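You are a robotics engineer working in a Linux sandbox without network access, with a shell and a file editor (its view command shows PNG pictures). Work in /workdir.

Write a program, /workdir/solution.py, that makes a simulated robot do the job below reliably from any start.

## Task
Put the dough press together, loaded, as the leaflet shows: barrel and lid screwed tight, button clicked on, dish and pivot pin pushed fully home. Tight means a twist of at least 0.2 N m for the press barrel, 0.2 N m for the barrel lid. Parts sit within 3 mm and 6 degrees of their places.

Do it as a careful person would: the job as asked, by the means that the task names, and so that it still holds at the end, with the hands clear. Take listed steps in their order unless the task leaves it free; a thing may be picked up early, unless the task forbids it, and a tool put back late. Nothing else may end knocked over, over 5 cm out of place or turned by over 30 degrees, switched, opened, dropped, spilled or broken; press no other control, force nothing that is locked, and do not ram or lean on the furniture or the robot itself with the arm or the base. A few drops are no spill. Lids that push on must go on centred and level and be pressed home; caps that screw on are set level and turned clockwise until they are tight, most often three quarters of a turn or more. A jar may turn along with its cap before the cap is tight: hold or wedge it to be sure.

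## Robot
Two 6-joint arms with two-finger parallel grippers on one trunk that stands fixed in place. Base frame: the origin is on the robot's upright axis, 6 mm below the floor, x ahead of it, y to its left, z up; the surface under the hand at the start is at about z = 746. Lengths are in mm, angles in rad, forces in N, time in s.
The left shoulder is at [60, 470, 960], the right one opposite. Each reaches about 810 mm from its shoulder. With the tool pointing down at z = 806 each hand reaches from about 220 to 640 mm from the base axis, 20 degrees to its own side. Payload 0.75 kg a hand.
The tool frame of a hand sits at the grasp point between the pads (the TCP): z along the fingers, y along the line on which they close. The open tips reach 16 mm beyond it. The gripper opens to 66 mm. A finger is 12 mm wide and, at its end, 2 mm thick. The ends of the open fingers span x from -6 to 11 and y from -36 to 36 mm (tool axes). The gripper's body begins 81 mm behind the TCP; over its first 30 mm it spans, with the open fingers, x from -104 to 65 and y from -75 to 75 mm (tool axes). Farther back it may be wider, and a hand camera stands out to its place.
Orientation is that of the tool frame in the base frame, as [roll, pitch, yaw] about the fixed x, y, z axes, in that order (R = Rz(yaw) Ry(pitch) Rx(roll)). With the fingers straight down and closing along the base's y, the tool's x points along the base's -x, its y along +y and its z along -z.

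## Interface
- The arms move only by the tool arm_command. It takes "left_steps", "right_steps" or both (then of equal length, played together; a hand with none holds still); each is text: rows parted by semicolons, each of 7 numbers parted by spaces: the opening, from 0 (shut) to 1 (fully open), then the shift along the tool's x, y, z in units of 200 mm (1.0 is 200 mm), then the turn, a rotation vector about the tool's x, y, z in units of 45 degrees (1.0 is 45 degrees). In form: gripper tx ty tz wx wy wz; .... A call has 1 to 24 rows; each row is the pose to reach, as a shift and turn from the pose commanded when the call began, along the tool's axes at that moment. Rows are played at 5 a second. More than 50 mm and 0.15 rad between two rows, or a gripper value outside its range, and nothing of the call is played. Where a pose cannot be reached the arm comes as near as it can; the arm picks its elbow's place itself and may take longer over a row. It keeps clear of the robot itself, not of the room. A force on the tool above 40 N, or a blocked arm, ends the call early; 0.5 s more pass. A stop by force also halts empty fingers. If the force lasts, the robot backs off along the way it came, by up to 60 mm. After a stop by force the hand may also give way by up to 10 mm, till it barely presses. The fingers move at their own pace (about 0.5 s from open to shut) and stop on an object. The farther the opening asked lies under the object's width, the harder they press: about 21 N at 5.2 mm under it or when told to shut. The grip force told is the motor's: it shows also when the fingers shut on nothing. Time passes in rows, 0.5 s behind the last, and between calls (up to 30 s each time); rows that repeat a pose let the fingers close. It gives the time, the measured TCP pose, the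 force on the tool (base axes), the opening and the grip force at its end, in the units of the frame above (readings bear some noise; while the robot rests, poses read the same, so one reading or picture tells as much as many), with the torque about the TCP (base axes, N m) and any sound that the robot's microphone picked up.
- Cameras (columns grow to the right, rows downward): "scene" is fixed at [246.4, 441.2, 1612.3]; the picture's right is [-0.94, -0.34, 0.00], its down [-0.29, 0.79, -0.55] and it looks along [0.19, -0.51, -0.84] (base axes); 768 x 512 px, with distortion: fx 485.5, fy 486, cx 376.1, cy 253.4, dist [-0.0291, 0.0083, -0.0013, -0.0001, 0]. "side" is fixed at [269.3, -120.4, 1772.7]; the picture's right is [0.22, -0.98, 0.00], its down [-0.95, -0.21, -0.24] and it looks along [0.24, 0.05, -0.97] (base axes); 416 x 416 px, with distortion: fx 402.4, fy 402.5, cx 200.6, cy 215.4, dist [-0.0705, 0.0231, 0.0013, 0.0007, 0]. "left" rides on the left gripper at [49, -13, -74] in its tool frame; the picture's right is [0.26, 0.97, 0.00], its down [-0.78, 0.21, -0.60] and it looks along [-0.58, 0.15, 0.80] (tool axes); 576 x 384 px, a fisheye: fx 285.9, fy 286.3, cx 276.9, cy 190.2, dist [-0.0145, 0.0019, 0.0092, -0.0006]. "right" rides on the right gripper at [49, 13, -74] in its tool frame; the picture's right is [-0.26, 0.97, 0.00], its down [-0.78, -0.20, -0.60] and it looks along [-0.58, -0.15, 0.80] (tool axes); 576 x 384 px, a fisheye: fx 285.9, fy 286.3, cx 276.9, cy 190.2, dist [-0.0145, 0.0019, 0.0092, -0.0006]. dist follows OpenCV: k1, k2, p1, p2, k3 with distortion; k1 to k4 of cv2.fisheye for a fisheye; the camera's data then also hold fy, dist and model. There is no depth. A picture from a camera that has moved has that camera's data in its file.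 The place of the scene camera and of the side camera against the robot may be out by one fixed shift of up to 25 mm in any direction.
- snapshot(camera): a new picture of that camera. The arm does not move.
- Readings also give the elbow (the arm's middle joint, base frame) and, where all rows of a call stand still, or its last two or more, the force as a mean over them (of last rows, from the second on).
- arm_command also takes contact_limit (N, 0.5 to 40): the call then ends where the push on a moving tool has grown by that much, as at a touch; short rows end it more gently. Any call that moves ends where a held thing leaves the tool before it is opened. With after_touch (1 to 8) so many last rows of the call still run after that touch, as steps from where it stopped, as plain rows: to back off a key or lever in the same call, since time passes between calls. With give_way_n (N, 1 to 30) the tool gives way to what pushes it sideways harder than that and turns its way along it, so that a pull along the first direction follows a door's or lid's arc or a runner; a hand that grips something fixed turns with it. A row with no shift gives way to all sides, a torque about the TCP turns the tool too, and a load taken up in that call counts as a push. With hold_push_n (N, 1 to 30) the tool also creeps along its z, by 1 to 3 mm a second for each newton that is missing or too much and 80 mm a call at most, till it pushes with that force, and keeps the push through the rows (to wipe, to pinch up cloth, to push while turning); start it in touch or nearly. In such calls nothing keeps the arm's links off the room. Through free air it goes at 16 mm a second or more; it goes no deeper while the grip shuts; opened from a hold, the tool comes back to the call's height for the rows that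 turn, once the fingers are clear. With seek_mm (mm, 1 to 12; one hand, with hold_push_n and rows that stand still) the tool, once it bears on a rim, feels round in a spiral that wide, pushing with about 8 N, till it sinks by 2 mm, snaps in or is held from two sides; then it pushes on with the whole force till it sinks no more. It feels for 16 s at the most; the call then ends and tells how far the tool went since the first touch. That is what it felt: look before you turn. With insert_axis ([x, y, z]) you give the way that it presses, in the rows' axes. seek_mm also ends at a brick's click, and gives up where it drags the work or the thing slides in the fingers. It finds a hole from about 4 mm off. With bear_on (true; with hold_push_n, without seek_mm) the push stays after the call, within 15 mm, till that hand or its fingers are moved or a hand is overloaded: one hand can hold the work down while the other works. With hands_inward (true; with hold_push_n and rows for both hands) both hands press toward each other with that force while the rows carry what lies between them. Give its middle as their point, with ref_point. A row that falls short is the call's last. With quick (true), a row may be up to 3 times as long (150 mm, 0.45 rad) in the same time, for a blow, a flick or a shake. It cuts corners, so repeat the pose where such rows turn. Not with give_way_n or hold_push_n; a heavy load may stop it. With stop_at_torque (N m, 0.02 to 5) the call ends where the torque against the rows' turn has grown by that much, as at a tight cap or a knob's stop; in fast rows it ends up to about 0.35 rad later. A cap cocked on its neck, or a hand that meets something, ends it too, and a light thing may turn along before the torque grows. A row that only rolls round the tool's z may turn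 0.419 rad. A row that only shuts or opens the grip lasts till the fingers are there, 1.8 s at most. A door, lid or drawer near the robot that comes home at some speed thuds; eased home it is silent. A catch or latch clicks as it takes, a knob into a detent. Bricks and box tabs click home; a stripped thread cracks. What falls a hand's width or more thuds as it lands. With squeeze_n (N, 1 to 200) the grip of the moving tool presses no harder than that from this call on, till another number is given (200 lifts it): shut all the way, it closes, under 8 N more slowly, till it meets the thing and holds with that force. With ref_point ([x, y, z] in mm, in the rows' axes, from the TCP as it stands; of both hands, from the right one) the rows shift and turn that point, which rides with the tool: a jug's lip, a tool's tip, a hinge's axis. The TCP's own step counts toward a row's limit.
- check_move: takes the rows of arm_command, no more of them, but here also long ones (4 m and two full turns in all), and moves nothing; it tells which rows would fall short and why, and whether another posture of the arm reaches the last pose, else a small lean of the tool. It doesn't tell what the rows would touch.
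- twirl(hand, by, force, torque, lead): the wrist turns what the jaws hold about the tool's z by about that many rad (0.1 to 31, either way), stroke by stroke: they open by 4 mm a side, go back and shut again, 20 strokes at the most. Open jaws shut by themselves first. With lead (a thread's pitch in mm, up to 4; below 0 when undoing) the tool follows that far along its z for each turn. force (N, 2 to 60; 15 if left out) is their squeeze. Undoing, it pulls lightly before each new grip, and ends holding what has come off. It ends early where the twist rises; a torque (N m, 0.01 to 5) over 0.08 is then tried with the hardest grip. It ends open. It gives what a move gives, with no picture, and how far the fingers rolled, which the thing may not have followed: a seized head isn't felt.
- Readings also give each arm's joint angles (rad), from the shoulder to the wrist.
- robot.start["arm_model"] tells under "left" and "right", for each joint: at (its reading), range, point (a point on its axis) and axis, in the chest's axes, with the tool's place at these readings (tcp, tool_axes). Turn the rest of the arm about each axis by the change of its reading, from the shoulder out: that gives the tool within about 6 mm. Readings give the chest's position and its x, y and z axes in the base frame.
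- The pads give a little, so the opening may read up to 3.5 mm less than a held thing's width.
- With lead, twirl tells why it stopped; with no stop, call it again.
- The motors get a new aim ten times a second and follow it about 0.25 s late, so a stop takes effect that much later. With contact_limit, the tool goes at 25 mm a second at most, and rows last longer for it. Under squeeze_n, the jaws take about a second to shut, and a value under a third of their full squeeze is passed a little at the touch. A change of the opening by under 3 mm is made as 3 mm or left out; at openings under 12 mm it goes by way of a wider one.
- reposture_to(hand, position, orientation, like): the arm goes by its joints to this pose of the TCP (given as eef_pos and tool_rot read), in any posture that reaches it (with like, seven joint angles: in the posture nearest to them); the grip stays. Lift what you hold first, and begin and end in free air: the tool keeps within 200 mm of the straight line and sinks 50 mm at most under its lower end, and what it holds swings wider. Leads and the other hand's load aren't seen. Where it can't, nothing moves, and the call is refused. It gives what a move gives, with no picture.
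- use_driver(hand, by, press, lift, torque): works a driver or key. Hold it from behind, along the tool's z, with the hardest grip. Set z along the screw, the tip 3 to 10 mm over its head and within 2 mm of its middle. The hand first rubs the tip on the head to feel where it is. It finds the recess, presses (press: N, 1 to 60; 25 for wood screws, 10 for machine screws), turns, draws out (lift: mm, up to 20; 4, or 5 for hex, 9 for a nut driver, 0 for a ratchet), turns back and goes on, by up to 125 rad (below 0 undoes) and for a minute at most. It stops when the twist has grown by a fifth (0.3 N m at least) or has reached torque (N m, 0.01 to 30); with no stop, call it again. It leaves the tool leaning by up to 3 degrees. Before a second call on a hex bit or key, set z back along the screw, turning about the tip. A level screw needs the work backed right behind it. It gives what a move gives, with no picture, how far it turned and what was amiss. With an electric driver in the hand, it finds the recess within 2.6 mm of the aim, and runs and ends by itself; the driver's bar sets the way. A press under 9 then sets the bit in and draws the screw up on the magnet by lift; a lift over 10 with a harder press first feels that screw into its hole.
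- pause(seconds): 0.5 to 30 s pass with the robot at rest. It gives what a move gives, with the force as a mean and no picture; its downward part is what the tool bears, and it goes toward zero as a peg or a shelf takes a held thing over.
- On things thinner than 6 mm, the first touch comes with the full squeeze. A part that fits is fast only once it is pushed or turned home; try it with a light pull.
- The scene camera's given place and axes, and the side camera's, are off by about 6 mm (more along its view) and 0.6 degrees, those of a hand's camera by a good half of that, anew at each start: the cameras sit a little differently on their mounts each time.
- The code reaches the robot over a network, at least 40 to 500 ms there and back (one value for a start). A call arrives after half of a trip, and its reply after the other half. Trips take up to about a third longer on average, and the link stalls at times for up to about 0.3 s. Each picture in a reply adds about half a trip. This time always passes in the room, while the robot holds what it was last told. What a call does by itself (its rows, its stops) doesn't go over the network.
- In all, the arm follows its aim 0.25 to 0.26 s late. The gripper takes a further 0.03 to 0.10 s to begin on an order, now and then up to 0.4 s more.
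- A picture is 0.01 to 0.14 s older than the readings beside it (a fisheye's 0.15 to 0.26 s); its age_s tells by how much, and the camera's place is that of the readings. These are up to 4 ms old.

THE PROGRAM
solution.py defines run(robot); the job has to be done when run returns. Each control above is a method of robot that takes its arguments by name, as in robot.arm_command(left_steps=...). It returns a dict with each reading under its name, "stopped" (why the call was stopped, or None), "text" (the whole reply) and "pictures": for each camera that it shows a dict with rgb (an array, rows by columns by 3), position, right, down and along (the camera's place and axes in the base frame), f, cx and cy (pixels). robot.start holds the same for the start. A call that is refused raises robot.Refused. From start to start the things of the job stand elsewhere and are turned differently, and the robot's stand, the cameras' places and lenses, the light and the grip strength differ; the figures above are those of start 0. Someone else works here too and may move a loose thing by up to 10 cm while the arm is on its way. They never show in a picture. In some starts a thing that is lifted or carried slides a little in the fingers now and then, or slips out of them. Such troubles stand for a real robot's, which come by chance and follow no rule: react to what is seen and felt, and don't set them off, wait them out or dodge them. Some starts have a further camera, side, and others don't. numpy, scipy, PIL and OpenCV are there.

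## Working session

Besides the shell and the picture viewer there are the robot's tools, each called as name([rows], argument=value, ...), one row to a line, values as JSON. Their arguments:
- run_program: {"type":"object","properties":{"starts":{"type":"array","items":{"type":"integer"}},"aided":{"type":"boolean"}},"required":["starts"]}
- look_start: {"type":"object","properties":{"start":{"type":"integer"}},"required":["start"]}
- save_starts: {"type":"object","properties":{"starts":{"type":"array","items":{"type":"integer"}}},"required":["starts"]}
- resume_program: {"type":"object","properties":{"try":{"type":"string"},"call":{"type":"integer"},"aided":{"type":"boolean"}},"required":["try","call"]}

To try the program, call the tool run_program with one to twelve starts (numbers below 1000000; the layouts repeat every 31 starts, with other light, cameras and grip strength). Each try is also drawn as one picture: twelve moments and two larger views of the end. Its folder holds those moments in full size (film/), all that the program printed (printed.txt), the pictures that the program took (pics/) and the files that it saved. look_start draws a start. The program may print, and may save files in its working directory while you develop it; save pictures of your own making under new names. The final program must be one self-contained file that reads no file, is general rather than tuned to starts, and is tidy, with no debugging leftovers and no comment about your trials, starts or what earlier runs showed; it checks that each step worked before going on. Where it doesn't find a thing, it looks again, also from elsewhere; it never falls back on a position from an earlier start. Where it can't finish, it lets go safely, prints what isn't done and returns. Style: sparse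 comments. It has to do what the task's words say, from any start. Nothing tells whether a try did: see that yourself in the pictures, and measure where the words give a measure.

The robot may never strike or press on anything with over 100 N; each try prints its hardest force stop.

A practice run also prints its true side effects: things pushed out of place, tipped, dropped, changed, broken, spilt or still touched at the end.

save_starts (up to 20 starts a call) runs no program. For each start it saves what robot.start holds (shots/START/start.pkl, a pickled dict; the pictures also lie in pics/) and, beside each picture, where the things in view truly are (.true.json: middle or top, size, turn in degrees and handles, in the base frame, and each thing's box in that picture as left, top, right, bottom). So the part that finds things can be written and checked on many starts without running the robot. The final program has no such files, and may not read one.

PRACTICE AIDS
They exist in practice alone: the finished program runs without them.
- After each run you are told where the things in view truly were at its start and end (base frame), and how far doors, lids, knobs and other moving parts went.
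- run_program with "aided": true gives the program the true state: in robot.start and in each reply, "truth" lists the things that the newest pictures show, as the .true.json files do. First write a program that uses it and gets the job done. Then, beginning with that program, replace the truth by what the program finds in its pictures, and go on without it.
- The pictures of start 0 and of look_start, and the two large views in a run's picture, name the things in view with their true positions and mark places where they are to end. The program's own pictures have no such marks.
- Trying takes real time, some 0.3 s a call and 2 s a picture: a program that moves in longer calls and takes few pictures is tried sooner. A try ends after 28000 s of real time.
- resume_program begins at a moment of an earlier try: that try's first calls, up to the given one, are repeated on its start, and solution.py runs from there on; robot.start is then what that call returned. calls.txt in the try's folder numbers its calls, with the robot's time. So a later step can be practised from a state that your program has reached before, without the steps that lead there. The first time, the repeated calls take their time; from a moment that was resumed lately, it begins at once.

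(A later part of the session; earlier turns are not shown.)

```bash
cd /workdir && cat src/j_handling.py src/k_stand.py src/l_steps.py
```

```text
# ---------------------------------------------------------------- picking up and setting down

HOVER = 45


def above(tool, height=HOVER):
    """The tool pose raised along its pads."""
    return shift(*unit(UP - tool[:3, 1] * tool[2, 1]) * height) @ tool


def strain(arm, tool):
    """How awkward the pose is for the arm; infinite without a margin to its limits."""
    q = arm.solve(tool)
    if q is None or q[2] < .58 or q[4] < .28 or abs(q[5]) > 2.85:
        return np.inf
    over = np.maximum([.95 - q[2], .6 - q[4], abs(q[3]) - .8, abs(q[5]) - 2.3], 0)
    return lean(tool[:3, 2], -UP) ** 2 + 8 * tool[2, 1] ** 2 + over ** 2 @ [6, 5, 1, 2] + .05 * abs(q[5])


def best_tool(bench, arm, thing, grasp, poses, way=None):
    """The cheapest tool pose for the grasp, with the thing in any of the poses; way gives further poses to pass."""
    obstacles, options, best = bench.poses([thing]), [], (np.inf, None)
    for pose in poses:
        tool = pose @ grasp
        if tool[2, 2] < -.4 and abs(tool[2, 1]) < .55 and norm(tool[:3, 3] - 200 * tool[:3, 2] - arm.shoulder) < 605:
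            tools = [tool] + (way(tool) if way else [above(tool)])
            options.append((max(strain(arm, each) for each in tools), tools, pose))
    for cost, tools, pose in sorted(options, key=lambda option: option[0]):
        if cost >= best[0]:
            break
        touched = [thing, *bench.fitted] + {DOUGH: [SAUCER], PIN: [CRADLE]}.get(thing, [])
        gap = min(bench.clearance(arm, arm.solve(each), thing.opening, {**obstacles, thing: pose}, touched, tips=not way) for each in tools)
        cost += 2 * max(1 - gap / 16, 0) ** 2
        if gap > 3 and cost < best[0]:
            best = cost, tools[0]
    return best


def grips(bench, thing, pose):
    """All ways to take the thing at the pose, as cost, arm, grasp and tool pose."""
    found = []
    for arm, (grasp, extra) in itertools.product(bench.arms, thing.grasps):
        cost, tool = best_tool(bench, arm, thing, grasp, [pose @ twin for twin in thing.twins])
        if tool is not None:
            found.append((cost + extra, arm, grasp, tool))
    return sorted(found, key=lambda grip: grip[0])


def pick(bench, thing, arm, grasp, tool):
    """Looks closely, grips and lifts."""
    planned = bench.loose[thing]
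    arm.opening = OPEN
    bench.travel(arm, above(tool))
    if not find_loose(View(bench, arm), thing):
        raise Trouble(f'the {thing.name} is not where it was')
    pose = bench.loose[thing]
    tool = (shift(*pose[:3, 3] - planned[:3, 3]) if thing.twins is SPINS else pose @ inv(planned)) @ tool
    arm.opening = thing.opening
    arm.glide(above(tool, HOVER - 8), 4, .6)
    arm.glide(above(tool, 8), 8, .6)
    arm.glide(tool, 4, .1)
    arm.grip(0, thing.squeeze)
    if abs(arm.width - thing.width) > (10 if thing is DOUGH else 5):
        release(bench, arm, thing)
        raise Trouble(f'the grip missed the {thing.name}')
    arm.held, arm.hold, arm.grasp = thing, inv(grasp), grasp
    if thing is DIE:
        arm.hold = arm.hold @ rz(heading(inv(tool @ arm.hold) @ pose))
    del bench.loose[thing]
    arm.glide(above(tool), 10, .5)
    View(bench, arm).find_held()


def release(bench, arm, thing, height=HOVER):
    """Eases off, opens and draws back."""
    arm.relax()
    arm.grip(min(OPEN, max(thing.opening, arm.width + 8)))
    arm.held = None
    for reach in (height, .6 * height, .3 * height):
        if arm.solve(above(arm.tool(), reach)) is not None:
            return arm.glide(above(arm.tool(), reach), 10, .3)


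def footprint_gap(thing, pose, points):
    """How far the points lie from the thing, seen from above."""
    planes = ConvexHull(place(pose, thing.points)[:, :2]).equations
    return (points[..., :2] @ planes[:, :2].T + planes[:, 2]).max(-1)


def free_spots(bench, thing, rest, zones):
    """Poses on the table, with the room around each, where the thing keeps clear of the others and of the zones."""
    grid = np.array(list(itertools.product(range(250, 620, 15), range(-300, 400, 15), [bench.table])))
    spots = []
    for spin in SPINS[::2] if thing.radius > 50 else SPINS[:1]:
        corners = place(spin @ rest, thing.points)
        points = grid[:, None] + corners[np.unique((corners[:, :2] / 10).round(), axis=0, return_index=True)[1]]
        room = np.min([footprint_gap(*each, points).min(1) for each in [*bench.poses([thing, STAND]).items(), *zones]], axis=0)
        inside = (points[..., :2] @ bench.ground[:, :2].T + bench.ground[:, 2]).max((1, 2)) < 10
        spots += [(shift(*middle) @ spin @ rest, gap) for middle, gap in zip(grid[inside], room[inside]) if gap > 14]
    return spots


def set_aside(bench, thing, zones, towards, useful=None):
    """Moves a thing to a free spot near a point, from which it can be taken up again."""
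    rest = shift(z=38) if thing is BARREL else thing.rest
    spots = free_spots(bench, thing, rest, zones)
    spots.sort(key=lambda spot: norm(spot[0][:2, 3] - towards) + 5 * max(38 - spot[1], 0))
    takes, tried = grips(bench, thing, bench.loose[thing]), []
    for spot, _ in spots:
        if len(tried) > 150 or any(norm(spot[:3, 3] - each[:3, 3]) < 28 and np.allclose(spot[:3, :3], each[:3, :3]) for each in tried):
            continue
        tried.append(spot)
        plans = []
        for cost, arm, grasp, tool in takes[:10]:
            more, goal = best_tool(bench, arm, thing, grasp, [spot @ twin for twin in thing.twins])
            if goal is not None:
                plans.append((cost + more, arm, grasp, tool, goal))
        if plans and any(useful is None or useful(*grip[1:3]) for grip in grips(bench, thing, spot)):
            _, arm, grasp, tool, goal = min(plans, key=lambda plan: plan[0])
            note('ASIDE', thing.name, arm.side, tool[:3, 3], '->', spot[:3, 3], 'tried', len(tried))  #D
            pick(bench, thing, arm, grasp, tool)
            return set_down(bench, arm, goal @ inv(grasp))
    raise Trouble(f'no place to move the {thing.name} to')


def carrying(arm, pose):
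    """The tool pose that brings the held thing to the pose."""
    return pose @ rz(heading(arm.grasp @ arm.hold) if len(arm.held.twins) >= len(SPINS) else 0) @ inv(arm.hold)


def set_down(bench, arm, pose):
    thing = arm.held
    tool = carrying(arm, pose)
    bench.travel(arm, shift(z=HOVER) @ tool)
    arm.glide(shift(z=8) @ tool, 10, .6)
    for depth in (3, 6, 9):
        if arm.glide(shift(z=-depth) @ tool, 3)[2] > 1.5:
            break
    bench.loose[thing] = pose
    release(bench, arm, thing)
# ---------------------------------------------------------------- bringing the stand within reach of both hands
# It is too heavy to lift: shut fingers tow it by its ring, or turn it by a push near a corner.

WORK_PLACE = np.array([390., 35., -75.])
BALANCE, FOOT_SPREAD = np.array([33., -3, 0]), 80.
LANE = Thing('dish lane', [Box('none', (-30, 30), (-140, -75), (0, 20))])
FINGERTIPS = Thing('fingertips', [Tube('none', 18, (0, 20))])
COLUMN = Thing('column', STAND.shape[1:5])
# Points on the base's sides, and the inward direction there.
PUSH_POINTS = [((x, y, 0), (0, -np.sign(y), 0)) for x in (-44, 89) for y in (-75, 65)]
PUSH_POINTS += [((x, y, 0), (-np.sign(x), 0, 0)) for x in (-60, 105) for y in (-59, 49)]


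class Stroke:
    """The stand's poses during one push, with the fingertips' place at each."""

    def __init__(self, poses, tips):
        self.poses, self.tips = poses, np.array(tips)
        self.zones = [(STAND, pose) for pose in poses[:2:-2] + poses[-1:]] + [(FINGERTIPS, shift(*tip)) for tip in tips[::3]]

    def hand(self, bench, without=()):
        """The cost, the arm and the tool's attitude that suit the stroke best."""
        options, obstacles = [], bench.poses(without)
        checks = np.linspace(0, len(self.poses) - 1, 4).astype(int)
        ways = unit(self.tips[[1, -1]] - self.tips[[0, -2]])
        for arm, azimuth, tilt, roll in itertools.product(bench.arms, range(-90, 91, 22), (2, 14, 24, 34, 45), (0, -45, 45)):
            attitude = aimed((0, 0, 0), arm.bearing(self.tips[0]) + rad(azimuth), rad(tilt), rad(roll)) @ shift(-3.6, 0, -16)
            tools = [shift(*self.tips[i] + UP * up) @ attitude for i in (0, -1) for up in (0, HOVER)]
            if all(norm(place(tool, -200 * UP) - arm.shoulder) < 605 for tool in tools):
                dragging = np.maximum(.2 - ways @ attitude[:3, 2], 0).max()
                options.append((max(strain(arm, tool) for tool in tools) + 12 * dragging ** 2, arm, attitude))
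        for cost, arm, attitude in sorted(options, key=lambda option: option[0]):
            path = [arm.solve(shift(*tip) @ attitude) for tip in self.tips] if cost < 8 else [None]
            if all(q is not None for q in path) and all(bench.clearance(
                    arm, path[i], 0, {**obstacles, STAND: self.poses[i], COLUMN: self.poses[i]}, [STAND]) > 11 for i in checks):
                return cost, arm, attitude
        return np.inf, None, None


def tow(stand, goal):
    count = 1 + int(norm(goal - stand[:2, 3]) / 8)
    step, poses = np.r_[goal - stand[:2, 3], 0] / count, [stand]
    for _ in range(count):
        lever = -poses[-1][:3, :3] @ BALANCE
        poses.append(shift(*step) @ poses[-1] @ rz(np.cross(lever, step)[2] / (FOOT_SPREAD ** 2 + lever @ lever)))
    tips = [pose[:3, 3] + 49 * UP for pose in poses]
    return Stroke(poses[:1] + poses, tips + [tips[-1] + 9 * unit(step)])


def shove(stand, point, inward, angle):
    centre = shift(*BALANCE + np.cross(UP, inward) * FOOT_SPREAD ** 2 / np.cross(point - BALANCE, inward)[2])
    poses = [stand @ centre @ rz(part) @ inv(centre) for part in np.linspace(0, angle, 2 + int(abs(angle) / .05))]
    return Stroke(poses[:1] + poses, [place(pose, point - np.array(inward) * gap + 6 * UP)
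                                      for pose, gap in zip(poses[:1] + poses, [18] + [4] * len(poses))])


def in_the_way(bench, zones, margin):
    return [thing for thing, pose in bench.poses([STAND]).items()
            if min(footprint_gap(*zone, place(pose, thing.points)).min() for zone in zones) < margin]


def work_place(bench):
    return shift(*WORK_PLACE[:2], bench.table) @ rz(rad(WORK_PLACE[2]))


def turn_left_over(bench, stand):
    """By how much the stand would still have to turn after being towed to the work place."""
    goal = work_place(bench)
    return wrap(heading(goal) - heading(tow(stand, goal[:2, 3]).poses[-1]))


def next_stroke(bench):
    stand, goal, options = bench.stand, work_place(bench), []
    needed, middle = turn_left_over(bench, stand), place(goal, BALANCE) + (25, 0, 0)
    for aside in (0, 14, -14):
        if abs(needed) < rad(10):
            options.append((abs(aside) / 20, tow(stand, goal[:2, 3] + (0, aside))))
        elif norm(place(stand, BALANCE) - middle - (0, 3 * aside, 0)) > 35:
            options.append((4.5 + abs(aside) / 20, tow(stand, (middle - stand[:3, :3] @ BALANCE)[:2] + (0, 3 * aside))))
    for (point, inward), most in itertools.product(PUSH_POINTS, sorted({min(abs(needed), rad(most)) for most in (20, 35, 55)})):
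        if np.cross(point - BALANCE, inward)[2] * needed > 0 and abs(needed) > rad(6):
            stroke = shove(stand, point, inward, np.sign(needed) * most)
            astray = norm(place(stroke.poses[-1], BALANCE) - middle)
            options.append((1 + astray / 50 + 3 * min(abs(needed) - most, 1 - most) + 9 * (abs(needed) < rad(10)), stroke))
    best = (np.inf,)
    for cost, stroke in sorted(options, key=lambda option: option[0]):
        near = in_the_way(bench, stroke.zones, 18)
        movable = [thing for thing in near if thing.grasps and thing not in (DOUGH, PIN)]
        corners = np.concatenate([place(pose, STAND.points) for pose in stroke.poses[:0:-3]])
        cost += .5 * len(movable) + 2 * (len(near) - len(movable)) + max(place(goal, STAND.points)[:, 0].min() - 8 - corners[:, 0].min(), 0) / 3
        cost += 20 * len(set(in_the_way(bench, stroke.zones, 4)) - set(movable))
        if cost < best[0]:
            best = min(best, (cost + stroke.hand(bench, movable)[0] / 2, stroke, movable), key=lambda option: option[0])
    if best[0] == np.inf:
        raise Trouble('no way to move the stand')
    note('STROKE', 'tow' if best[1].tips[0][2] > bench.table + 30 else 'shove', round(deg(needed)), 'cost', best[0], best[1].poses[-1][:2, 3], deg(heading(best[1].poses[-1])))  #D
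    return best[1:]


def make_stroke(bench, stroke):
    _, arm, attitude = stroke.hand(bench)
    if arm is None:
        return
    tools = [shift(*tip) @ attitude for tip in stroke.tips]
    note('hand', arm.side, attitude[:3, 2])  #D
    arm.opening = OPEN / 2
    bench.travel(arm, shift(z=HOVER) @ tools[0])
    fit = View(bench, arm).find_press((4, 4, 3, .5, .5, 2))
    if fit.score < .4:
        raise Trouble('the stand is not where it was')
    arm.opening = 0
    arm.glide(shift(z=25) @ tools[0], 5, .6)
    arm.glide(tools[0], 6)
    tell(STAND)  #D
    try:
        for part in np.array_split(tools, 1 + len(tools) // 6):
            arm.follow([arm.solve(tool) for tool in part])
            note('pushed', arm.tool()[:3, 3] - part[-1][:3, 3], arm.force, arm.moment, (arm.aim - arm.q) * 1000)  #D
            tell(STAND)  #D
    finally:
        done = norm(np.array(tools)[:, :3, 3] - arm.tool()[:3, 3], axis=1).argmin()
        bench.calibration.disturb(15, .3, stroke.poses[done] @ inv(stroke.poses[0]))
        arm.relax()
        back = shift(*4 * unit(stroke.tips[-2] - stroke.tips[-1])) @ arm.tool()
        arm.glide(back)
        arm.glide(shift(z=HOVER) @ back, 12, .3)
    tell(STAND)  #D
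    if not measure_stand(bench, arm, 1):
        raise Trouble('the stand is not where it was put')


def place_stand(bench):
    goal = work_place(bench)
    for _ in range(14):
        miss = np.r_[(bench.stand - goal)[:2, 3], deg(heading(inv(goal) @ bench.stand))]
        if (abs(miss) < [14, 22, 11]).all():
            return
        stroke, movable = next_stroke(bench)
        angles = np.linspace(0, -turn_left_over(bench, stroke.poses[-1]), 6)
        later = [(STAND, goal @ shift(*BALANCE) @ rz(angle) @ shift(*-BALANCE)) for angle in angles] + [(LANE, goal)]
        for thing in movable:
            zones = stroke.zones + later + tow(stroke.poses[-1], goal[:2, 3]).zones + [(STAND, bench.stand)]
            set_aside(bench, thing, zones, bench.loose[thing][:2, 3])
        make_stroke(bench, stroke)
    raise Trouble('the stand did not come to its place')
# ---------------------------------------------------------------- the steps of the leaflet

SEATS = {DISH: shift(0, -19.8, 13), DIE: shift(z=65.3), BARREL: shift(z=99.2), DOUGH: shift(z=79.7), PLUNGER: shift(z=119.7),
         LID: shift(z=130.3), BUTTON: shift(z=169.3), LEVER: PIVOT @ inv(LEVER_HOLE), PIN: PIVOT @ rz(np.pi / 2) @ shift(-5)}


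def fetch(bench, thing, way):
    """Picks the thing up with a grasp that suits its seat, setting it aside first if there is none.

    Gives the arm and the seat, turned as suits that arm. way gives the tool poses that lead to the seated one.
    """
    seats, known = [bench.stand @ SEATS[thing] @ twin for twin in thing.twins], {}

    def placing(arm, grasp):
        key = arm, grasp.tobytes()
        if key not in known:
            known[key] = best_tool(bench, arm, thing, grasp, seats, way)
        return known[key]

    for _ in range(3):
        plans = [(cost + 2 * placing(arm, grasp)[0], arm, grasp, tool) for cost, arm, grasp, tool in grips(bench, thing, bench.loose[thing])]
        cost, arm, grasp, tool = min(plans, key=lambda plan: plan[0], default=[np.inf] * 4)
        if cost < np.inf:
            note('FETCH', thing.name, arm.side, 'tilt', deg(np.arctan2(grasp[2, 0], -grasp[2, 2])), 'cost', cost)  #D
            pick(bench, thing, arm, grasp, tool)
            return arm, inv(bench.stand) @ placing(arm, grasp)[1] @ inv(grasp)
        set_aside(bench, thing, [(STAND, bench.stand), (LANE, bench.stand)], (340, 0), lambda *grip: placing(*grip)[0] < np.inf)
    raise Trouble(f'no way to bring the {thing.name} to its place')


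def sight(bench, arm, wide=True):
    """Measures the held thing and the press in one picture; gives the stand's pose as this arm must take it here."""
    view = View(bench, arm)
    view.find_held()
    fit = view.find_press((1.5, 1.5, 1.5, .35, .35, .35), wide)
    return fit.world if fit.score > .4 else bench.stand


def line_up(bench, arm, seat, entry):
    """Brings the held thing to rest just over where it first meets the press; gives the seated tool pose."""
    bench.travel(arm, shift(z=entry + 30) @ carrying(arm, bench.stand @ seat))
    arm.glide(shift(z=entry + 14) @ carrying(arm, bench.stand @ seat), 6, .6)
    for height in (9, 4):
        tool = carrying(arm, sight(bench, arm) @ seat)
        arm.glide(shift(z=entry + height) @ tool, 2, .6)
    arm.glide(shift(z=entry + 2) @ tool, 2, .6)
    return tool


FEELERS = np.concatenate([np.zeros((1, 3)), circle(5, 1.6)[[0, 2, 4, 1, 3]], circle(7, 3)[[0, 3, 6, 2, 5, 1, 4]]])


def feed(arm, tool, way, tip, enough, feelers=FEELERS):
    """Advances the held thing along the way till it is enough mm short of the tool pose; where it catches, it tries beside."""
    tip, across = place(arm.hold, tip), swing(UP, way)

    def offset():
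        miss = place(arm.tool(), tip) - place(tool, tip)
        return -miss @ way, miss - (miss @ way) * way

    deepest, aside, trim, feelers = offset()[0], np.zeros(3), np.zeros(3), list(feelers)
    while deepest > enough:
        arm.glide(shift(*aside + trim - way * max(deepest - 6, enough - 5)) @ tool, 2)
        short, beside = offset()
        note('feed', short, beside, aside); tell(arm.held)  #D
        if short > max(deepest - 1.5, enough):
            if not feelers:
                return False
            trim = np.clip(trim + .6 * (aside - beside), -2.5, 2.5)
            aside = place(across, feelers.pop(0))
            arm.glide(shift(*aside + trim - way * (short + 3)) @ tool, 3)
        deepest = min(deepest, short)
    return True


def from_above(entry):
    return lambda tool: [shift(z=entry + 30) @ tool]
```

```bash
cd /workdir && cat src/y_debug.py dev/t_asm.py dev/t1.py dev/t2.py dev/t3.py
```

```text
import pickle, time
LOG = []
np.set_printoptions(precision=2, suppress=True, linewidth=200)
OUT = []
TRUTH = {}


def save_log():
    pictures = [l for l in LOG if l[0] == 'snap']
    for l in pictures:
        if not isinstance(l[3]['rgb'], bytes):
            l[3]['rgb'] = cv2.imencode('.jpg', l[3]['rgb'], [cv2.IMWRITE_JPEG_QUALITY, 97, cv2.IMWRITE_JPEG_SAMPLING_FACTOR, 0x111111])[1].tobytes()
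    pickle.dump(LOG, open('log.pkl', 'wb'))


def sound(reply):
    return ' '.join(l for l in reply['text'].split('\n') if not l.startswith(('left', 'right', 'chest', 't:')))


def note(*words):
    if OUT:
        print(CALLS[0], *(f'{w:.2f}' if isinstance(w, float) else w for w in words), file=OUT[0], flush=True)


CALLS = [0]


class Counting:
    def __init__(self, robot):
        self.robot, self.start, self.Refused = robot, robot.start, robot.Refused
        self.keep(robot.start)
        OUT.append(open('out.txt', 'w'))

    def keep(self, reply):
        TRUTH.update({t['name']: t for t in reply.get('truth', [])})
        return reply

    def __getattr__(self, name):
        def call(**words):
            CALLS[0] += 1
            return self.keep(getattr(self.robot, name)(**words))
        return call


def record(fit):
    o = fit.outline
    good = (abs(fit.miss) < 1.2) & (fit.trust > .08) if hasattr(fit, 'miss') and len(fit.miss) == len(o.pixels) else np.zeros(len(o.pixels), bool)
    return dict(pixels=o.pixels.astype(np.float32), crease=o.kind == 'crease', good=good, pose=fit.pose, score=fit.score)


NAMES = {STAND: 'dough press stand', DISH: 'catch dish', DIE: 'noodle die', BARREL: 'press barrel', DOUGH: 'dough roll', PLUNGER: 'plunger', LID: 'barrel lid',
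         BUTTON: 'thrust button', LEVER: 'press lever', PIN: 'pivot pin', CRADLE: 'pin cradle', SAUCER: 'dough saucer', LEAFLET: 'leaflet'}


def true_poses(truth):
    z = truth['dough press stand']['foot_top_z'][0]
    out = {}
    for thing, name in NAMES.items():
        t = truth.get('pivot pin' if thing is CRADLE else name)
        if t:
            ground = shift(*t['centre'][:2], z) @ rz(rad(t['yaw']))
            extra = {STAND: shift(-22.5, 5), PIN: rz(np.pi / 2), CRADLE: rz(np.pi / 2), DOUGH: shift(z=5), LEAFLET: rz(np.pi / 2) @ shift(-96)}.get(thing, np.eye(4))
            out[thing] = ground @ extra @ thing.rest
    return out


def tell(*things):
    if 'dough press stand' in TRUTH:
        S = true_poses(TRUTH)[STAND]
        for thing in [t for t in things if NAMES[t] in TRUTH]:
            t = TRUTH[NAMES[thing]]
            if thing is STAND:
                note('TRUE stand', S[:3, 3], t['yaw'], 'tilt', t['tilt'])
            else:
                note('TRUE', thing.name, place(inv(S), t['centre']).round(1), 'yaw', round(deg(wrap(rad(t['yaw']) - heading(S)))), 'tilt', t['tilt'], np.array(t['foot_top_z']) - S[2, 3])
import os, glob as _g


def peek(bench, arm, point=(0, 0, 120), tilt=62, dist=230):
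    o = arm.partner
    for d, az in ((dist, 0), (dist, 20), (dist, -20), (dist + 50, 0), (dist + 100, 0)):
        T = gazing(o, place(bench.stand, point), az, tilt, d); q = o.solve(T)
        if q is not None and bench.clearance(o, q, OPEN, {**bench.poses(), HAND: arm.tool()}, floor=20) > 22:
            o.opening = OPEN
            if abs(q - o.q).max() > .05: bench.travel(o, T, alone=False)
            return View(bench, o)


def checkpoint(bench, step):
    names = lambda d: {t.name: p for t, p in d.items()}
    arms = [{k: (v.name if k == 'held' and v else v) for k, v in vars(a).items() if k not in ('robot', 'reply', 'partner')} for a in bench.arms]
    t = max(a.reply['t'] for a in bench.arms)
    pickle.dump(dict(step=step, calls=CALLS[0], key=np.r_[bench.left.q, bench.right.q], t=t, arms=arms, loose=names(bench.loose), fitted=names(bench.fitted), ground=bench.ground,
                     state=bench.calibration.state, cov=bench.calibration.covariance), open(f'cp_{CALLS[0]}_{step}.pkl', 'wb'))
    note('CHECKPOINT', step, t); save_log()


def begin(robot):
    robot = Counting(robot)
    if robot.start['t'] > 1:
        robot.start.setdefault('pictures', {})
        for s in ('left', 'right'):
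            robot.start['pictures'][s] = pickle.load(open('/workdir/shots/0/start.pkl', 'rb'))['pictures'][s]
        bench = Bench(robot); key = np.r_[bench.left.q, bench.right.q]
        cp = min((pickle.load(open(f, 'rb')) for f in _g.glob('/workdir/runs/*/cp_*.pkl')), key=lambda c: 100 * abs(c['key'] - key).max() + abs(c['t'] - robot.start['t']))
        note('RESUME', cp['step'], cp['t'], robot.start['t'], abs(cp['key'] - key).max() * 1000)
        by = {t.name: t for t in NAMES}; CALLS[0] = cp['calls']
        for a, d in zip(bench.arms, cp['arms']):
            vars(a).update(d); a.held = a.held and by[a.held]; a.adrift = True
        bench.loose, bench.fitted = ({by[k]: v for k, v in cp[w].items()} for w in ('loose', 'fitted'))
        bench.calibration = Calibration(bench.arms, np.eye(4)); bench.calibration.state, bench.calibration.covariance, bench.ground = cp['state'], cp['cov'], cp['ground']
        return bench, cp['step']
    bench = Bench(robot)
    for a in bench.arms:
        note('mount', find_mount(a, Picture(robot.start['pictures'][a.side])))
    for a in bench.arms[::-1]:
        a.restart(a.solve(aimed((340, -a.sign * 440, 1060), 0, 0)))
    robot.snapshot(camera='scene')
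    P = true_poses(TRUTH); bench.calibration = Calibration(bench.arms, P.pop(STAND)); bench.loose = P
    bench.ground = ConvexHull(np.concatenate([place(p, t.points)[:, :2] for t, p in bench.poses([LEAFLET]).items()])).equations
    for a in bench.arms:
        note('views', measure_stand(bench, a, 5))
    return bench, 'start'


def refresh(bench):
    P = true_poses(TRUTH); D = bench.stand @ inv(P[STAND])
    for t in list(bench.loose) + [LEAFLET] * (LEAFLET in P):
        if t not in bench.loose or norm((P[t] - bench.loose[t])[:2, 3]) > 15:
            note('MOVED', t.name); bench.loose[t] = P[t]


def drive(robot, steps):
    bench, done = begin(robot); names = ['start'] + [s.__name__ for s in steps]
    try:
        for s in steps[names.index(done):]:
            note('=====', s.__name__); refresh(bench); s(bench)
            bench.left.send([bench.left.order]); checkpoint(bench, s.__name__)
    except Exception as e:
        import traceback; note(traceback.format_exc()); print('FAILED', s.__name__, repr(e))
    save_log()
def dish(bench):
    back = bench.stand[:3, 1]
    arm, seat = fetch(bench, DISH, lambda tool: [shift(*UP * up - 80 * back) @ tool for up in (5, 40)])
    bench.travel(arm, carrying(arm, bench.stand @ shift(0, -80, 40) @ seat))
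    arm.glide(carrying(arm, bench.stand @ shift(0, -80, 12) @ seat), 8, .6)
    S = sight(bench, arm)
    arm.glide(carrying(arm, S @ shift(0, -70, 7) @ seat), 4, .6)
    S = sight(bench, arm); tell(DISH)
    for y, z in ((-60, 1), (-40, 1), (-20, 1), (-10, 1), (-3, 1), (0, 1), (3, 1), (6, 1)):
        arm.glide(carrying(arm, S @ shift(0, y, z) @ seat), 4); tell(DISH)
    sight(bench, arm); peek(bench, arm, (0, 0, 30), 50)
    release(bench, arm, DISH); tell(DISH, STAND)
    bench.fitted[DISH] = SEATS[DISH]


def vertical(bench, thing, entry, depths, z):
    arm, seat = fetch(bench, thing, from_above(entry))
    tool = line_up(bench, arm, seat, entry); tell(thing)
    peek(bench, arm, (0, 0, z))
    for d in depths:
        miss = arm.glide(shift(z=d) @ tool, 2); tell(thing)
        if miss[2] > 3.5: break
    sight(bench, arm); peek(bench, arm, (0, 0, z))
    release(bench, arm, thing); tell(thing, STAND)
    bench.fitted[thing] = SEATS[thing]
    peek(bench, arm, (0, 0, z))


def die(bench): vertical(bench, DIE, 4, (3, 1, -1, -3, -5), 70)
def barrel(bench): vertical(bench, BARREL, 18.5, (17, 14, 11, 8, 5, 2, -1, -4), 90)


def run(robot): drive(robot, [place_stand, dish, die, barrel])
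def screw_test(bench, thing, top, strokes, squeeze=200):
    arm = bench.left
    def tool(a, S): return S @ aimed((0, 0, top + 3), rad(a), 0)
    note('q', arm.solve(tool(40, bench.stand)), arm.solve(tool(-40, bench.stand)))
    arm.opening = OPEN
    bench.travel(arm, shift(z=40) @ tool(0, bench.stand))
    arm.glide(shift(z=25) @ tool(0, bench.stand), 5, .6)
    S = View(bench, arm).find_press((1.5, 1.5, 1.5, .35, .35, .35)).world
    arm.glide(shift(z=8) @ tool(0, S), 5, .6)
    arm.glide(tool(0, S), 3, .6)
    for k in range(strokes):
        arm.glide(tool(40, S), 14, .3)
        arm.grip(0, squeeze); tell(thing, STAND)
        for a in range(30, -41, -10):
            q = arm.aim.copy(); q[5] += rad(10); arm.follow([q])
            t = TRUTH[NAMES[thing]]
            note('turn', a, 'lag', (arm.order - arm.q)[5] * 1000, 'M', arm.moment[2], 'F', arm.force, 'w', arm.width, t['yaw'], t['foot_top_z'], t['tilt'], sound(arm.reply))
        arm.relax(); arm.grip(OPEN); tell(thing, STAND)
    arm.glide(shift(z=40) @ arm.tool(), 10)
    peek(bench, arm, (0, 0, 100))


def screw_barrel(bench): screw_test(bench, BARREL, 140, 9)
def run(robot): drive(robot, [place_stand, dish, die, barrel, screw_barrel])


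def screw(bench, thing, top):
    arm = bench.left
    def tool(a, S, z=0): return S @ aimed((0, 0, top + 8 + z), rad(a), 0)
    arm.opening = OPEN
    bench.travel(arm, tool(0, bench.stand, 40))
    arm.glide(tool(0, bench.stand, 25), 5, .4)
    S = View(bench, arm).find_press((1.5, 1.5, 1.5, .35, .35, .35)).world
    arm.glide(tool(40, S, 10), 12, .4)
    for k in range(12):
        arm.glide(tool(40, S, -.55 * k), 14, .3)
        arm.grip(0); tell(thing)
        q0 = arm.q
        try:
            arm.follow([arm.aim + np.eye(6)[5] * a for a in np.linspace(0, rad(80), 16)[1:]], stop_at_torque=.2)
            note('stroke', deg(arm.q - q0)[5], arm.moment)
        except Stopped:
            note('stopped', deg(arm.q - q0)[5], arm.moment, arm.width); tell(thing, STAND)
            for _ in range(5):
                arm.send([arm.order + np.eye(6)[5] * .03] * 2); note('more', deg(arm.q - q0)[5], (arm.order - arm.q)[5], arm.moment, arm.width, sound(arm.reply)); tell(thing, STAND)
                if arm.moment[2] > .45: break
            break
        arm.relax(); arm.grip(OPEN)
    release(bench, arm, thing); tell(thing, STAND)
    peek(bench, arm, (0, 0, 100))


def screw_more(bench): screw(bench, BARREL, 134)
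def dough(bench): vertical(bench, DOUGH, 58, (55, 50, 44, 38, 33, 31), 130)
def plunger(bench): vertical(bench, PLUNGER, 18, (17, 14, 11, 8, 5, 2, 0), 140)
def lid(bench): vertical(bench, LID, 46, (42, 30, 16, 11, 8, 5, 2, -1), 150)
def screw_lid(bench): screw(bench, LID, TRUTH['barrel lid']['foot_top_z'][1] - TRUTH['dough press stand']['foot_top_z'][0])
def run(robot): drive(robot, [place_stand, dish, die, barrel, screw_barrel, screw_more, dough, plunger, lid, screw_lid])
def button(bench):
    thing = BUTTON; SEATS[BUTTON] = shift(z=171)
    arm, seat = fetch(bench, thing, from_above(8))
    tool = line_up(bench, arm, seat, 8); tell(thing)
    peek(bench, arm, (0, 0, 180), 70)
    for d in (7, 5, 3, 1, -1, -4, -7, -10, -14, -18, -22, -26, -30):
        miss = arm.glide(shift(z=d) @ tool, 2); tell(thing, PLUNGER)
        if 'snap' in arm.reply['text'] or arm.force[2] > 28: break
    sight(bench, arm); peek(bench, arm, (0, 0, 180), 70)
    release(bench, arm, thing); tell(thing, PLUNGER, DOUGH, STAND)
    bench.fitted[thing] = SEATS[thing]
    peek(bench, arm, (0, 0, 180), 70)
def lever(bench): vertical(bench, LEVER, 20, (19, 16, 12, 8, 4, 2, 0, -2), 190)
STEPS = [place_stand, dish, die, barrel, screw_barrel, screw_more, dough, plunger, lid, screw_lid, button, lever]
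def run(robot): drive(robot, STEPS)


def lever(bench):
    thing = LEVER
    arm, seat = fetch(bench, thing, from_above(20))
    tool = line_up(bench, arm, shift(-2) @ seat, 21); tell(thing)
    X = bench.stand[:3, 0]
    for x, d in ((0, 18), (0, 12), (0, 6), (2, 3), (5, 2), (6, 0), (5, -3), (4, -6)):
        miss = arm.glide(shift(*X * x + UP * d) @ tool, 2); tell(thing)
    release(bench, arm, thing); tell(thing, STAND)
    bench.fitted[thing] = SEATS[thing]
    peek(bench, arm, (60, 0, 190), 70)


def pin(bench):
    Y = bench.stand[:3, 1]
    arm, seat = fetch(bench, PIN, lambda tool: [shift(*UP * up - 50 * Y) @ tool for up in (0, 30)])
    tell(PIN, CRADLE)
    bench.travel(arm, carrying(arm, bench.stand @ shift(0, -55, 20) @ seat))
    arm.glide(carrying(arm, bench.stand @ shift(0, -50, 4) @ seat), 4, .6)
    for y, z in ((-44, 1), (-39, 0), (-36, 0)):
        S = sight(bench, arm)
        arm.glide(carrying(arm, S @ shift(0, y, z) @ seat), 2, .6); tell(PIN)
    peek(bench, arm, (72, -20, 190), 60)
    note('FED', feed(arm, carrying(arm, S @ seat), S[:3, 1], (25, 0, 0), .5)); tell(LEVER, STAND)
    sight(bench, arm); peek(bench, arm, (72, -20, 190), 60)
    release(bench, arm, PIN); tell(PIN, LEVER, STAND)
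    peek(bench, arm, (72, -20, 190), 60)
STEPS[-1:] = [lever, pin]
```

```bash
cd /workdir && cat dev/fake.py dev/plan_all.py tools/build.py tools/ed.py tools/show.py tools/lay.py tools/mont.py; python3 tools/lay.py; ls runs shots | head -100
```

```text
import sys; sys.path.insert(0,'/workdir/tools')
import L
from L import *
CLOCK=[0.]
def _send(self,orders,**o):
    last=self.order
    for q in orders:
        d=untwist(inv(self.links(last)[-1])@self.links(q)[-1]); CLOCK[0]+=.2*max(1,np.ceil(norm(d[:3])/47),np.ceil(norm(d[3:])/.145)); last=q
    CLOCK[0]+=.8
    self.order=orders[-1]; self.q=self.aim; self.pose=self.tool()
    if self.opening: self.width=self.opening
    elif not self.held:
        p=(self.tool()@PAD)[:3,3][None]; P=B[0].poses()
        t=min((t for t in P if t.width),key=lambda t:t.gap(P[t],p)); self.width=t.width
def _restart(self,q): self.q=self.aim=self.order=q; self.pose=self.tool()
class FF:
    score=1.;count=100
class FV:
    def __init__(s,bench,arm): s.bench,s.arm=bench,arm; CLOCK[0]+=.8; PICS[0]+=1
    def find(s,shape,pose,*a,**k): f=FF(); f.world=pose; return f
    def find_press(s,*a,**k): return s.find(0,s.bench.stand)
    def find_held(s,*a,**k): return FF()
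B=[None]; PICS=[0]
Arm.send=_send; Arm.restart=_restart; L.View=FV; Calibration.update=lambda *a:True
def fake(n,out=None,jit=None):
    b=Bench(FakeRobot(n)); B[0]=b; CLOCK[0]=0; PICS[0]=0
    P=true_poses(truth(n))
    if jit is not None: P={k:jit@v for k,v in P.items()}
    b.calibration=Calibration(b.arms,P.pop(STAND)); b.loose=P
    b.ground=ConvexHull(np.concatenate([place(p,t.points)[:,:2] for t,p in b.poses([LEAFLET]).items()])).equations
    OUT[:]=[out] if out else []
    return b
def top(b,label='',sc=.55):
    im=np.full((int(620*sc),int(1000*sc),3),255,np.uint8); f=lambda P:np.c_[(520-P[:,1])*sc,(790-P[:,0])*sc].astype(np.int32)
    g=np.array([(x,y) for x in range(170,790,10) for y in range(-480,520,10)])
    for u in f(g[(g@b.ground[:,:2].T+b.ground[:,2]).max(1)<0]): cv2.circle(im,tuple(int(v) for v in u),3,(230,230,230),-1)
    for t,p in b.poses().items():
        P=f(place(p,t.points)); cv2.polylines(im,[cv2.convexHull(P)],True,(0,0,200) if t is STAND else (0,0,0),1); cv2.putText(im,t.name[:3],tuple(int(v) for v in P.mean(0)-[10,0]),0,.35,(200,0,0))
    for a in b.arms:
        cv2.polylines(im,[f(np.array([T[:3,3] for T in a.links(a.q)]))],False,(0,150,0),1)
    cv2.putText(im,label,(5,12),0,.45,(0,0,0)); return im
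import sys; sys.path.insert(0,'/workdir/dev')
from fake import *
import io,traceback
from multiprocessing import Pool
exec(open('/workdir/dev/t_asm.py').read()+open('/workdir/dev/t1.py').read(),vars(L)); L.peek=lambda *a:0
def one(n):
    o=io.StringIO(); b=fake(n,o); t=time.time()
    try:
        place_stand(b)
        if os.environ.get('S'): raise Trouble('done')
        o.seek(0); o.truncate()
        for s in (L.dish,L.die,L.barrel): s(b)
        for th,e in((DOUGH,58),(PLUNGER,18),(LID,46),(BUTTON,8),(LEVER,20)): L.vertical(b,th,e,(0,),100)
        r='ok'
    except Trouble as e: r=str(e)+' @'+'>'.join(f.name for f in traceback.extract_tb(e.__traceback__)[1:])
    print(n,r,'%.0fs sim %.0f'%(time.time()-t,CLOCK[0]),' '.join('~'*('ASIDE' in l)+l.split()[2]+('(%s%.0f)'%(l.split()[3][0],float(l.split()[5])) if 'FETCH' in l else '') +(l.split()[3] if 'STROKE' in l else '') for l in o.getvalue().split('\n') if 'ASIDE' in l or 'FETCH' in l or 'STROKE' in l),flush=True)
    return None if r=='ok' else top(b,f'{n} {r}')
with Pool(2) as p: I=[i for i in p.map(one,[int(a) for a in sys.argv[1:]] or range(31),1) if i is not None]
if I: mont(I[:9],3,'/workdir/v/m.png')
import sys,glob,re
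def build(final=False,tail=()):
    out=[]
    for f in sorted(glob.glob('/workdir/src/*.py')):
        if final and f.split('/')[-1].startswith('y_'): continue
        s=open(f).read().rstrip('\n')
        if final: s='\n'.join(l for l in s.split('\n') if not l.endswith('#D'))
        out.append(s)
    out+=[open(t).read() for t in tail]
    return '\n\n\n'.join(out).rstrip('\n')+'\n'
if __name__=='__main__':
    a=sys.argv[1:]; src=build('final' in a,[x for x in a if x.endswith('.py')]); compile(src,'solution.py','exec')
    open('/workdir/solution.py','w').write(src); print(len(src.split('\n')),'lines')
def ed(f,*pairs):
    p='/workdir/'+(f if '/' in f else __import__('glob').glob('/workdir/src/'+f+'*')[0][9:]); s=open(p).read()
    for a,b in zip(pairs[::2],pairs[1::2]):
        if isinstance(a,tuple):
            i=s.index(a[0]); j=s.index(a[1],i) if a[1] else len(s); s=s[:i]+b+s[j:]
        else:
            assert s.count(a)==1,(f,s.count(a),a); s=s.replace(a,b)
    open(p,'w').write(s)
"""show.py RUN call[,call..] [crop x0 y0 x1 y1 | auto] : snapshots with their fits -> v/m.png"""
import sys,pickle,glob,cv2,numpy as np,os
sys.path.insert(0,'/workdir/tools'); from mont import mont
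def load(run): return [l for l in pickle.load(open(sorted(glob.glob(f'/workdir/runs/{run}'))[-1]+'/log.pkl','rb')) if l[0]=='snap']
def rgb(l): return cv2.imdecode(np.frombuffer(l[3]['rgb'],np.uint8),1)
def pic(l,sc=1.,box=None,dots=True):
    im=cv2.resize((255*(rgb(l)[:,:,::-1]/255.)**.75).astype(np.uint8),None,fx=sc,fy=sc,interpolation=cv2.INTER_CUBIC)
    for f in l[8] if dots else []:
        for u,c,g in zip(f['pixels'],f['crease'],f['good']):
            cv2.circle(im,tuple(int(v) for v in (u+.5)*sc*16-8),14,((0,255,0) if not c else (255,255,0)) if g else (255,0,255),-1,cv2.LINE_AA,4)
    im=im[::-1,::-1]
    if box: b=(np.array(box)*sc).astype(int); im=im[b[1]:b[3],b[0]:b[2]]
    return im.copy()
if __name__=='__main__':
    ims,labs=[],[]; box=[int(v) for v in os.environ['BOX'].split(',')] if 'BOX' in os.environ else None
    for a in sys.argv[1:]:
        run,_,calls=a.partition(':'); S=load(run)
        if not calls: print(run,' '.join(f'{l[2]}{l[1][0]}{len(l[8])}' for l in S)); continue
        for c in calls.split(','):
            l=min(S,key=lambda l:abs(l[2]-int(c))); ims.append(pic(l,float(os.environ.get('SC',1)),box,'RAW' not in os.environ)); labs.append(f'{run[-8:]} {l[2]} {l[1]}')
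    if ims: mont(ims,int(os.environ.get('COLS',min(len(ims),max(1,1500//ims[0].shape[1])))),'/workdir/v/m.png',1.,labs)
import json,glob,pickle
def truth(s):
    T={}
    for f in glob.glob(f'/workdir/shots/{s}/pics/*.true.json'):
        for t in json.load(open(f))['things']: T[t['name']]=t
    return T
if __name__=='__main__':
  N=['dough press stand','catch dish','noodle die','press barrel','dough roll','plunger','barrel lid','thrust button','press lever','pivot pin','leaflet']
  print(N)
  for s in range(40):
    T=truth(s)
    d=pickle.load(open(f'/workdir/shots/{s}/start.pkl','rb'))
    o=f'{s:2d} {"S" if "side" in d["pictures"] else "-"} z{T["dough press stand"]["foot_top_z"][0]:.0f} '
    for n in N:
        t=T.get(n)
        o+='| --- ' if t is None else f'|{t["centre"][0]:.0f},{t["centre"][1]:.0f}'+(f',{t["yaw"]:.0f}' if n in('dough press stand','catch dish','press barrel','press lever','pivot pin','leaflet') else '')+(f' T{t["tilt"]}' if t['tilt'] not in (0,2) and n not in ('press barrel','pivot pin') or (n in ('press barrel','pivot pin') and t['tilt']!=90) else '')
    print(o, [k for k in T if k not in N+['pin cradle','dough saucer']] if s<3 else '')
import sys,cv2,numpy as np
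def mont(files,cols,out,scale=1.0,labels=None):
    ims=[cv2.imread(f) if isinstance(f,str) else f for f in files]
    h=max(i.shape[0] for i in ims);w=max(i.shape[1] for i in ims)
    rows=(len(ims)+cols-1)//cols
    M=np.zeros((rows*h,cols*w,3),np.uint8)
    for k,i in enumerate(ims):
        i=i.copy()
        if labels: cv2.putText(i,str(labels[k]),(4,16),0,0.55,(0,255,255),1,cv2.LINE_AA)
        M[k//cols*h:k//cols*h+i.shape[0],k%cols*w:k%cols*w+i.shape[1]]=i
    if scale!=1: M=cv2.resize(M,None,fx=scale,fy=scale,interpolation=cv2.INTER_CUBIC if scale>1 else cv2.INTER_AREA)
    cv2.imwrite(out,M)
if __name__=='__main__':
    mont(sys.argv[4:],int(sys.argv[2]),sys.argv[1],float(sys.argv[3]),[f.split('/')[-1][:-4] for f in sys.argv[4:]])
['dough press stand', 'catch dish', 'noodle die', 'press barrel', 'dough roll', 'plunger', 'barrel lid', 'thrust button', 'press lever', 'pivot pin', 'leaflet']
 0 S z746 |558,-52,-101|458,271,-40|495,123|376,-3,116|599,165|412,-390|410,-108|627,77|608,-269,-75|511,-209,-115| ---  []
 1 S z734 |454,145,-36|336,417,70|281,46|238,292,-14|475,403|328,-47|265,-144|606,-121|507,-109,-78|433,-94,-84|726,107,-83 ['blue tiffin tin']
 2 S z747 |506,50,-79|509,222,-85|361,18|668,106,60|627,330|425,-95|357,-194|361,188|646,-95,-97|559,-219,-120| ---  ['pink tray']
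 3 S z748 |478,78,-113|317,337,-101|448,322|576,358,70|470,469|329,77|411,-94|340,-27|635,-22,-84|533,-102,-75|785,196,-93 
 4 S z732 |474,119,-156|423,331,158|318,210|648,35,-93|557,281|332,-106|464,-76|377,-46|610,-126,-89|327,-196,-101| ---  
 5 S z744 |428,53,84|521,240,94|342,374|378,245,-93|462,365|297,159|273,-168|275,43|552,-161,-99|456,-167,-126| ---  
 6 S z741 |546,27,-85|291,255,170|402,37|270,64,158|423,233|291,-33|398,-176|289,-144|516,-252,-76|314,-253,-89| ---  
 7 S z737 |534,44,-85|593,223,78|433,396|385,115,-130|538,339|392,-204|376,-79|667,115|665,-58,-100|499,-113,-122| ---  
 8 S z746 |545,44,153|327,312,1|421,277|358,126,34|529,256|340,-2|379,-239|421,-116|535,-233,-93|465,-274,-97| ---  
 9 S z748 |381,22,172|409,331,-169|599,169|633,43,106|591,318|356,188|328,-188|439,185|595,-128,-120|478,-204,-111| ---  
10 S z748 |464,6,-93|316,68,-69|386,222|507,166,-61|584,285|325,-126|473,-182|587,164|581,-217,-72|359,-238,-62|762,77,-94 
11 S z736 |460,-56,-92|303,89,145|313,-71|576,101,127|455,232|453,95|605,-357|271,-285|602,-183,-96|423,-282,-123|762,47,-94 
12 S z734 |387,135,-178|261,389,-77|262,137|306,280,-174|449,292|236,20|418,-13|205,-91|513,-140,-88|394,-117,-112|675,182,-102 
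13 S z749 |548,-45,-103|423,121,-5|336,7|691,-68,-144|603,216|367,-90|383,-186|490,-175|677,-274,-92|539,-270,-129| ---  
14 S z745 |434,-93,58|362,294,49|370,180|524,100,98|495,236|280,-125|320,-282|260,4|606,-167,-70|460,-293,-112| ---  
15 S z742 |544,120,-8|336,244,-160|570,264|493,-48,129|472,273|237,67|377,30|360,132|609,-124,-79|488,-262,-117| ---  
16 S z732 |477,100,9|296,314,12|389,244|612,277,-125|420,355|274,-68|236,-186|237,75|497,-147,-113|362,-203,-113|678,-50,-93 
17 S z747 |591,105,-132|312,370,-176|289,-6|519,-72,-2|457,304|311,154|400,-49|423,-217|607,-207,-107|342,-185,-117| ---  
18 S z733 |454,86,-28|341,364,-172|292,135|648,46,-118|489,282|342,-188|527,-91|427,-205|653,-119,-89|395,-94,-92| ---  
19 S z733 |549,51,59|263,68,-26|372,99|370,282,20|520,236|379,-19|244,-229|393,-170|540,-178,-130|336,-261,-98| ---  
20 S z738 |594,38,-8|444,308,-124|442,161|391,55,100|623,197|445,-86|365,-206|472,32|580,-150,-116|478,-191,-126| ---  
21 S z732 |529,160,-88|426,422,-81|373,253|334,102,-12|561,342|350,-124|473,-16|616,-184|541,-44,-95|443,-136,-101| ---  
22 S z738 |486,87,91|377,326,-98|270,254|307,105,-83|505,271|362,-61|264,-122|377,201|519,-200,-109|375,-186,-129| ---  
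23 S z749 |533,63,-59|279,242,94|354,159|259,102,5|415,304|351,-43|465,-297|457,-215|569,-174,-99|371,-188,-92| ---  
24 S z733 |387,71,-128|283,323,-102|284,227|566,194,-17|424,269|498,-149|573,-26|458,-277|593,-211,-76|401,-135,-85| ---  
25 S z743 |519,12,-4|365,284,-130|475,156|327,64,82|540,264|348,-295|360,-166|286,150|558,-208,-77|445,-247,-123| ---  
26 S z748 |512,53,156|355,345,25|329,93|286,229,15|479,257|320,-271|273,-185|310,-18|561,-183,-109|443,-124,-126| ---  
27 S z742 |410,-26,1|326,221,113|613,-63|592,121,-87|485,190|266,82|462,-383|258,-101|580,-207,-78|389,-176,-85| ---  
28 S z742 |315,261,-13|292,403,76|568,102|559,343,-134|459,458|288,103|327,-107|510,-84|435,52,-58|326,-24,-90| ---  
29 S z738 |272,86,-115|282,280,4|531,47|461,222,87|399,336|434,-12|315,-93|410,-81|527,-173,-85|368,-197,-130| ---  
30 S z745 |556,106,-158|372,16,47|304,224|353,355,-123|559,272|334,-227|393,-124|480,-207|630,-173,-107|513,-132,-110| ---  
31 S z746 |558,-52,-101|458,271,-40|495,123|376,-3,116|599,165|412,-390|410,-109|627,77|608,-270,-75|510,-209,-115| ---  
32 S z734 |454,145,-36|336,417,70|281,46|238,292,-14|475,403|328,-47|265,-144|606,-121|507,-109,-78|433,-94,-84| ---  
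33 S z747 |506,50,-79|509,222,-85|361,18|668,106,60|627,330|425,-95|357,-194|361,188|646,-95,-97|559,-219,-120| ---  
34 S z748 |478,78,-113|317,337,-101|448,323|576,359,70|470,469|329,77|411,-94|340,-27|635,-22,-84|533,-101,-75| ---  
35 S z732 |474,119,-156|423,331,158|318,210|648,35,-93|557,281|332,-106|464,-76|377,-46|610,-126,-89|327,-196,-101| ---  
36 S z744 |428,53,84|521,240,94|342,374|378,245,-93|462,365|297,159|273,-168|275,43|552,-161,-99|456,-167,-126| ---  
37 S z741 |546,27,-85|291,255,170|402,37|270,64,158|423,233|291,-33|398,-176|289,-144|516,-252,-76|314,-253,-89| ---  
38 S z737 |534,44,-85|593,223,78|433,396|385,115,-130|538,340|392,-204|376,-79|667,115|665,-58,-100|499,-112,-122| ---  
39 S z746 |545,44,153|327,312,1|421,277|358,126,34|529,256|340,-2|379,-239|421,-116|535,-233,-93|465,-274,-97|768,-137,-90 
runs:
003_start3
004_start20
005_start9
006_start9
007_start16
008_start12
008_start22
008_start6
009_start13
009_start2
009_start9
010_start29
011_start16
011_start5
011_start6
012_start10
012_start24
012_start9
013_start9
014_start10
015_start10
016_start10
017_start9
018_start9
019_start9
020_start9
021_start9
022_start9
023_start9

shots:
0
1
10
11
12
13
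14
15
16
17
18
19
2
20
21
22
23
24
25
26
27
28
29
3
30
31
32
33
34
35
36
37
38
39
4
5
6
7
8
9
```

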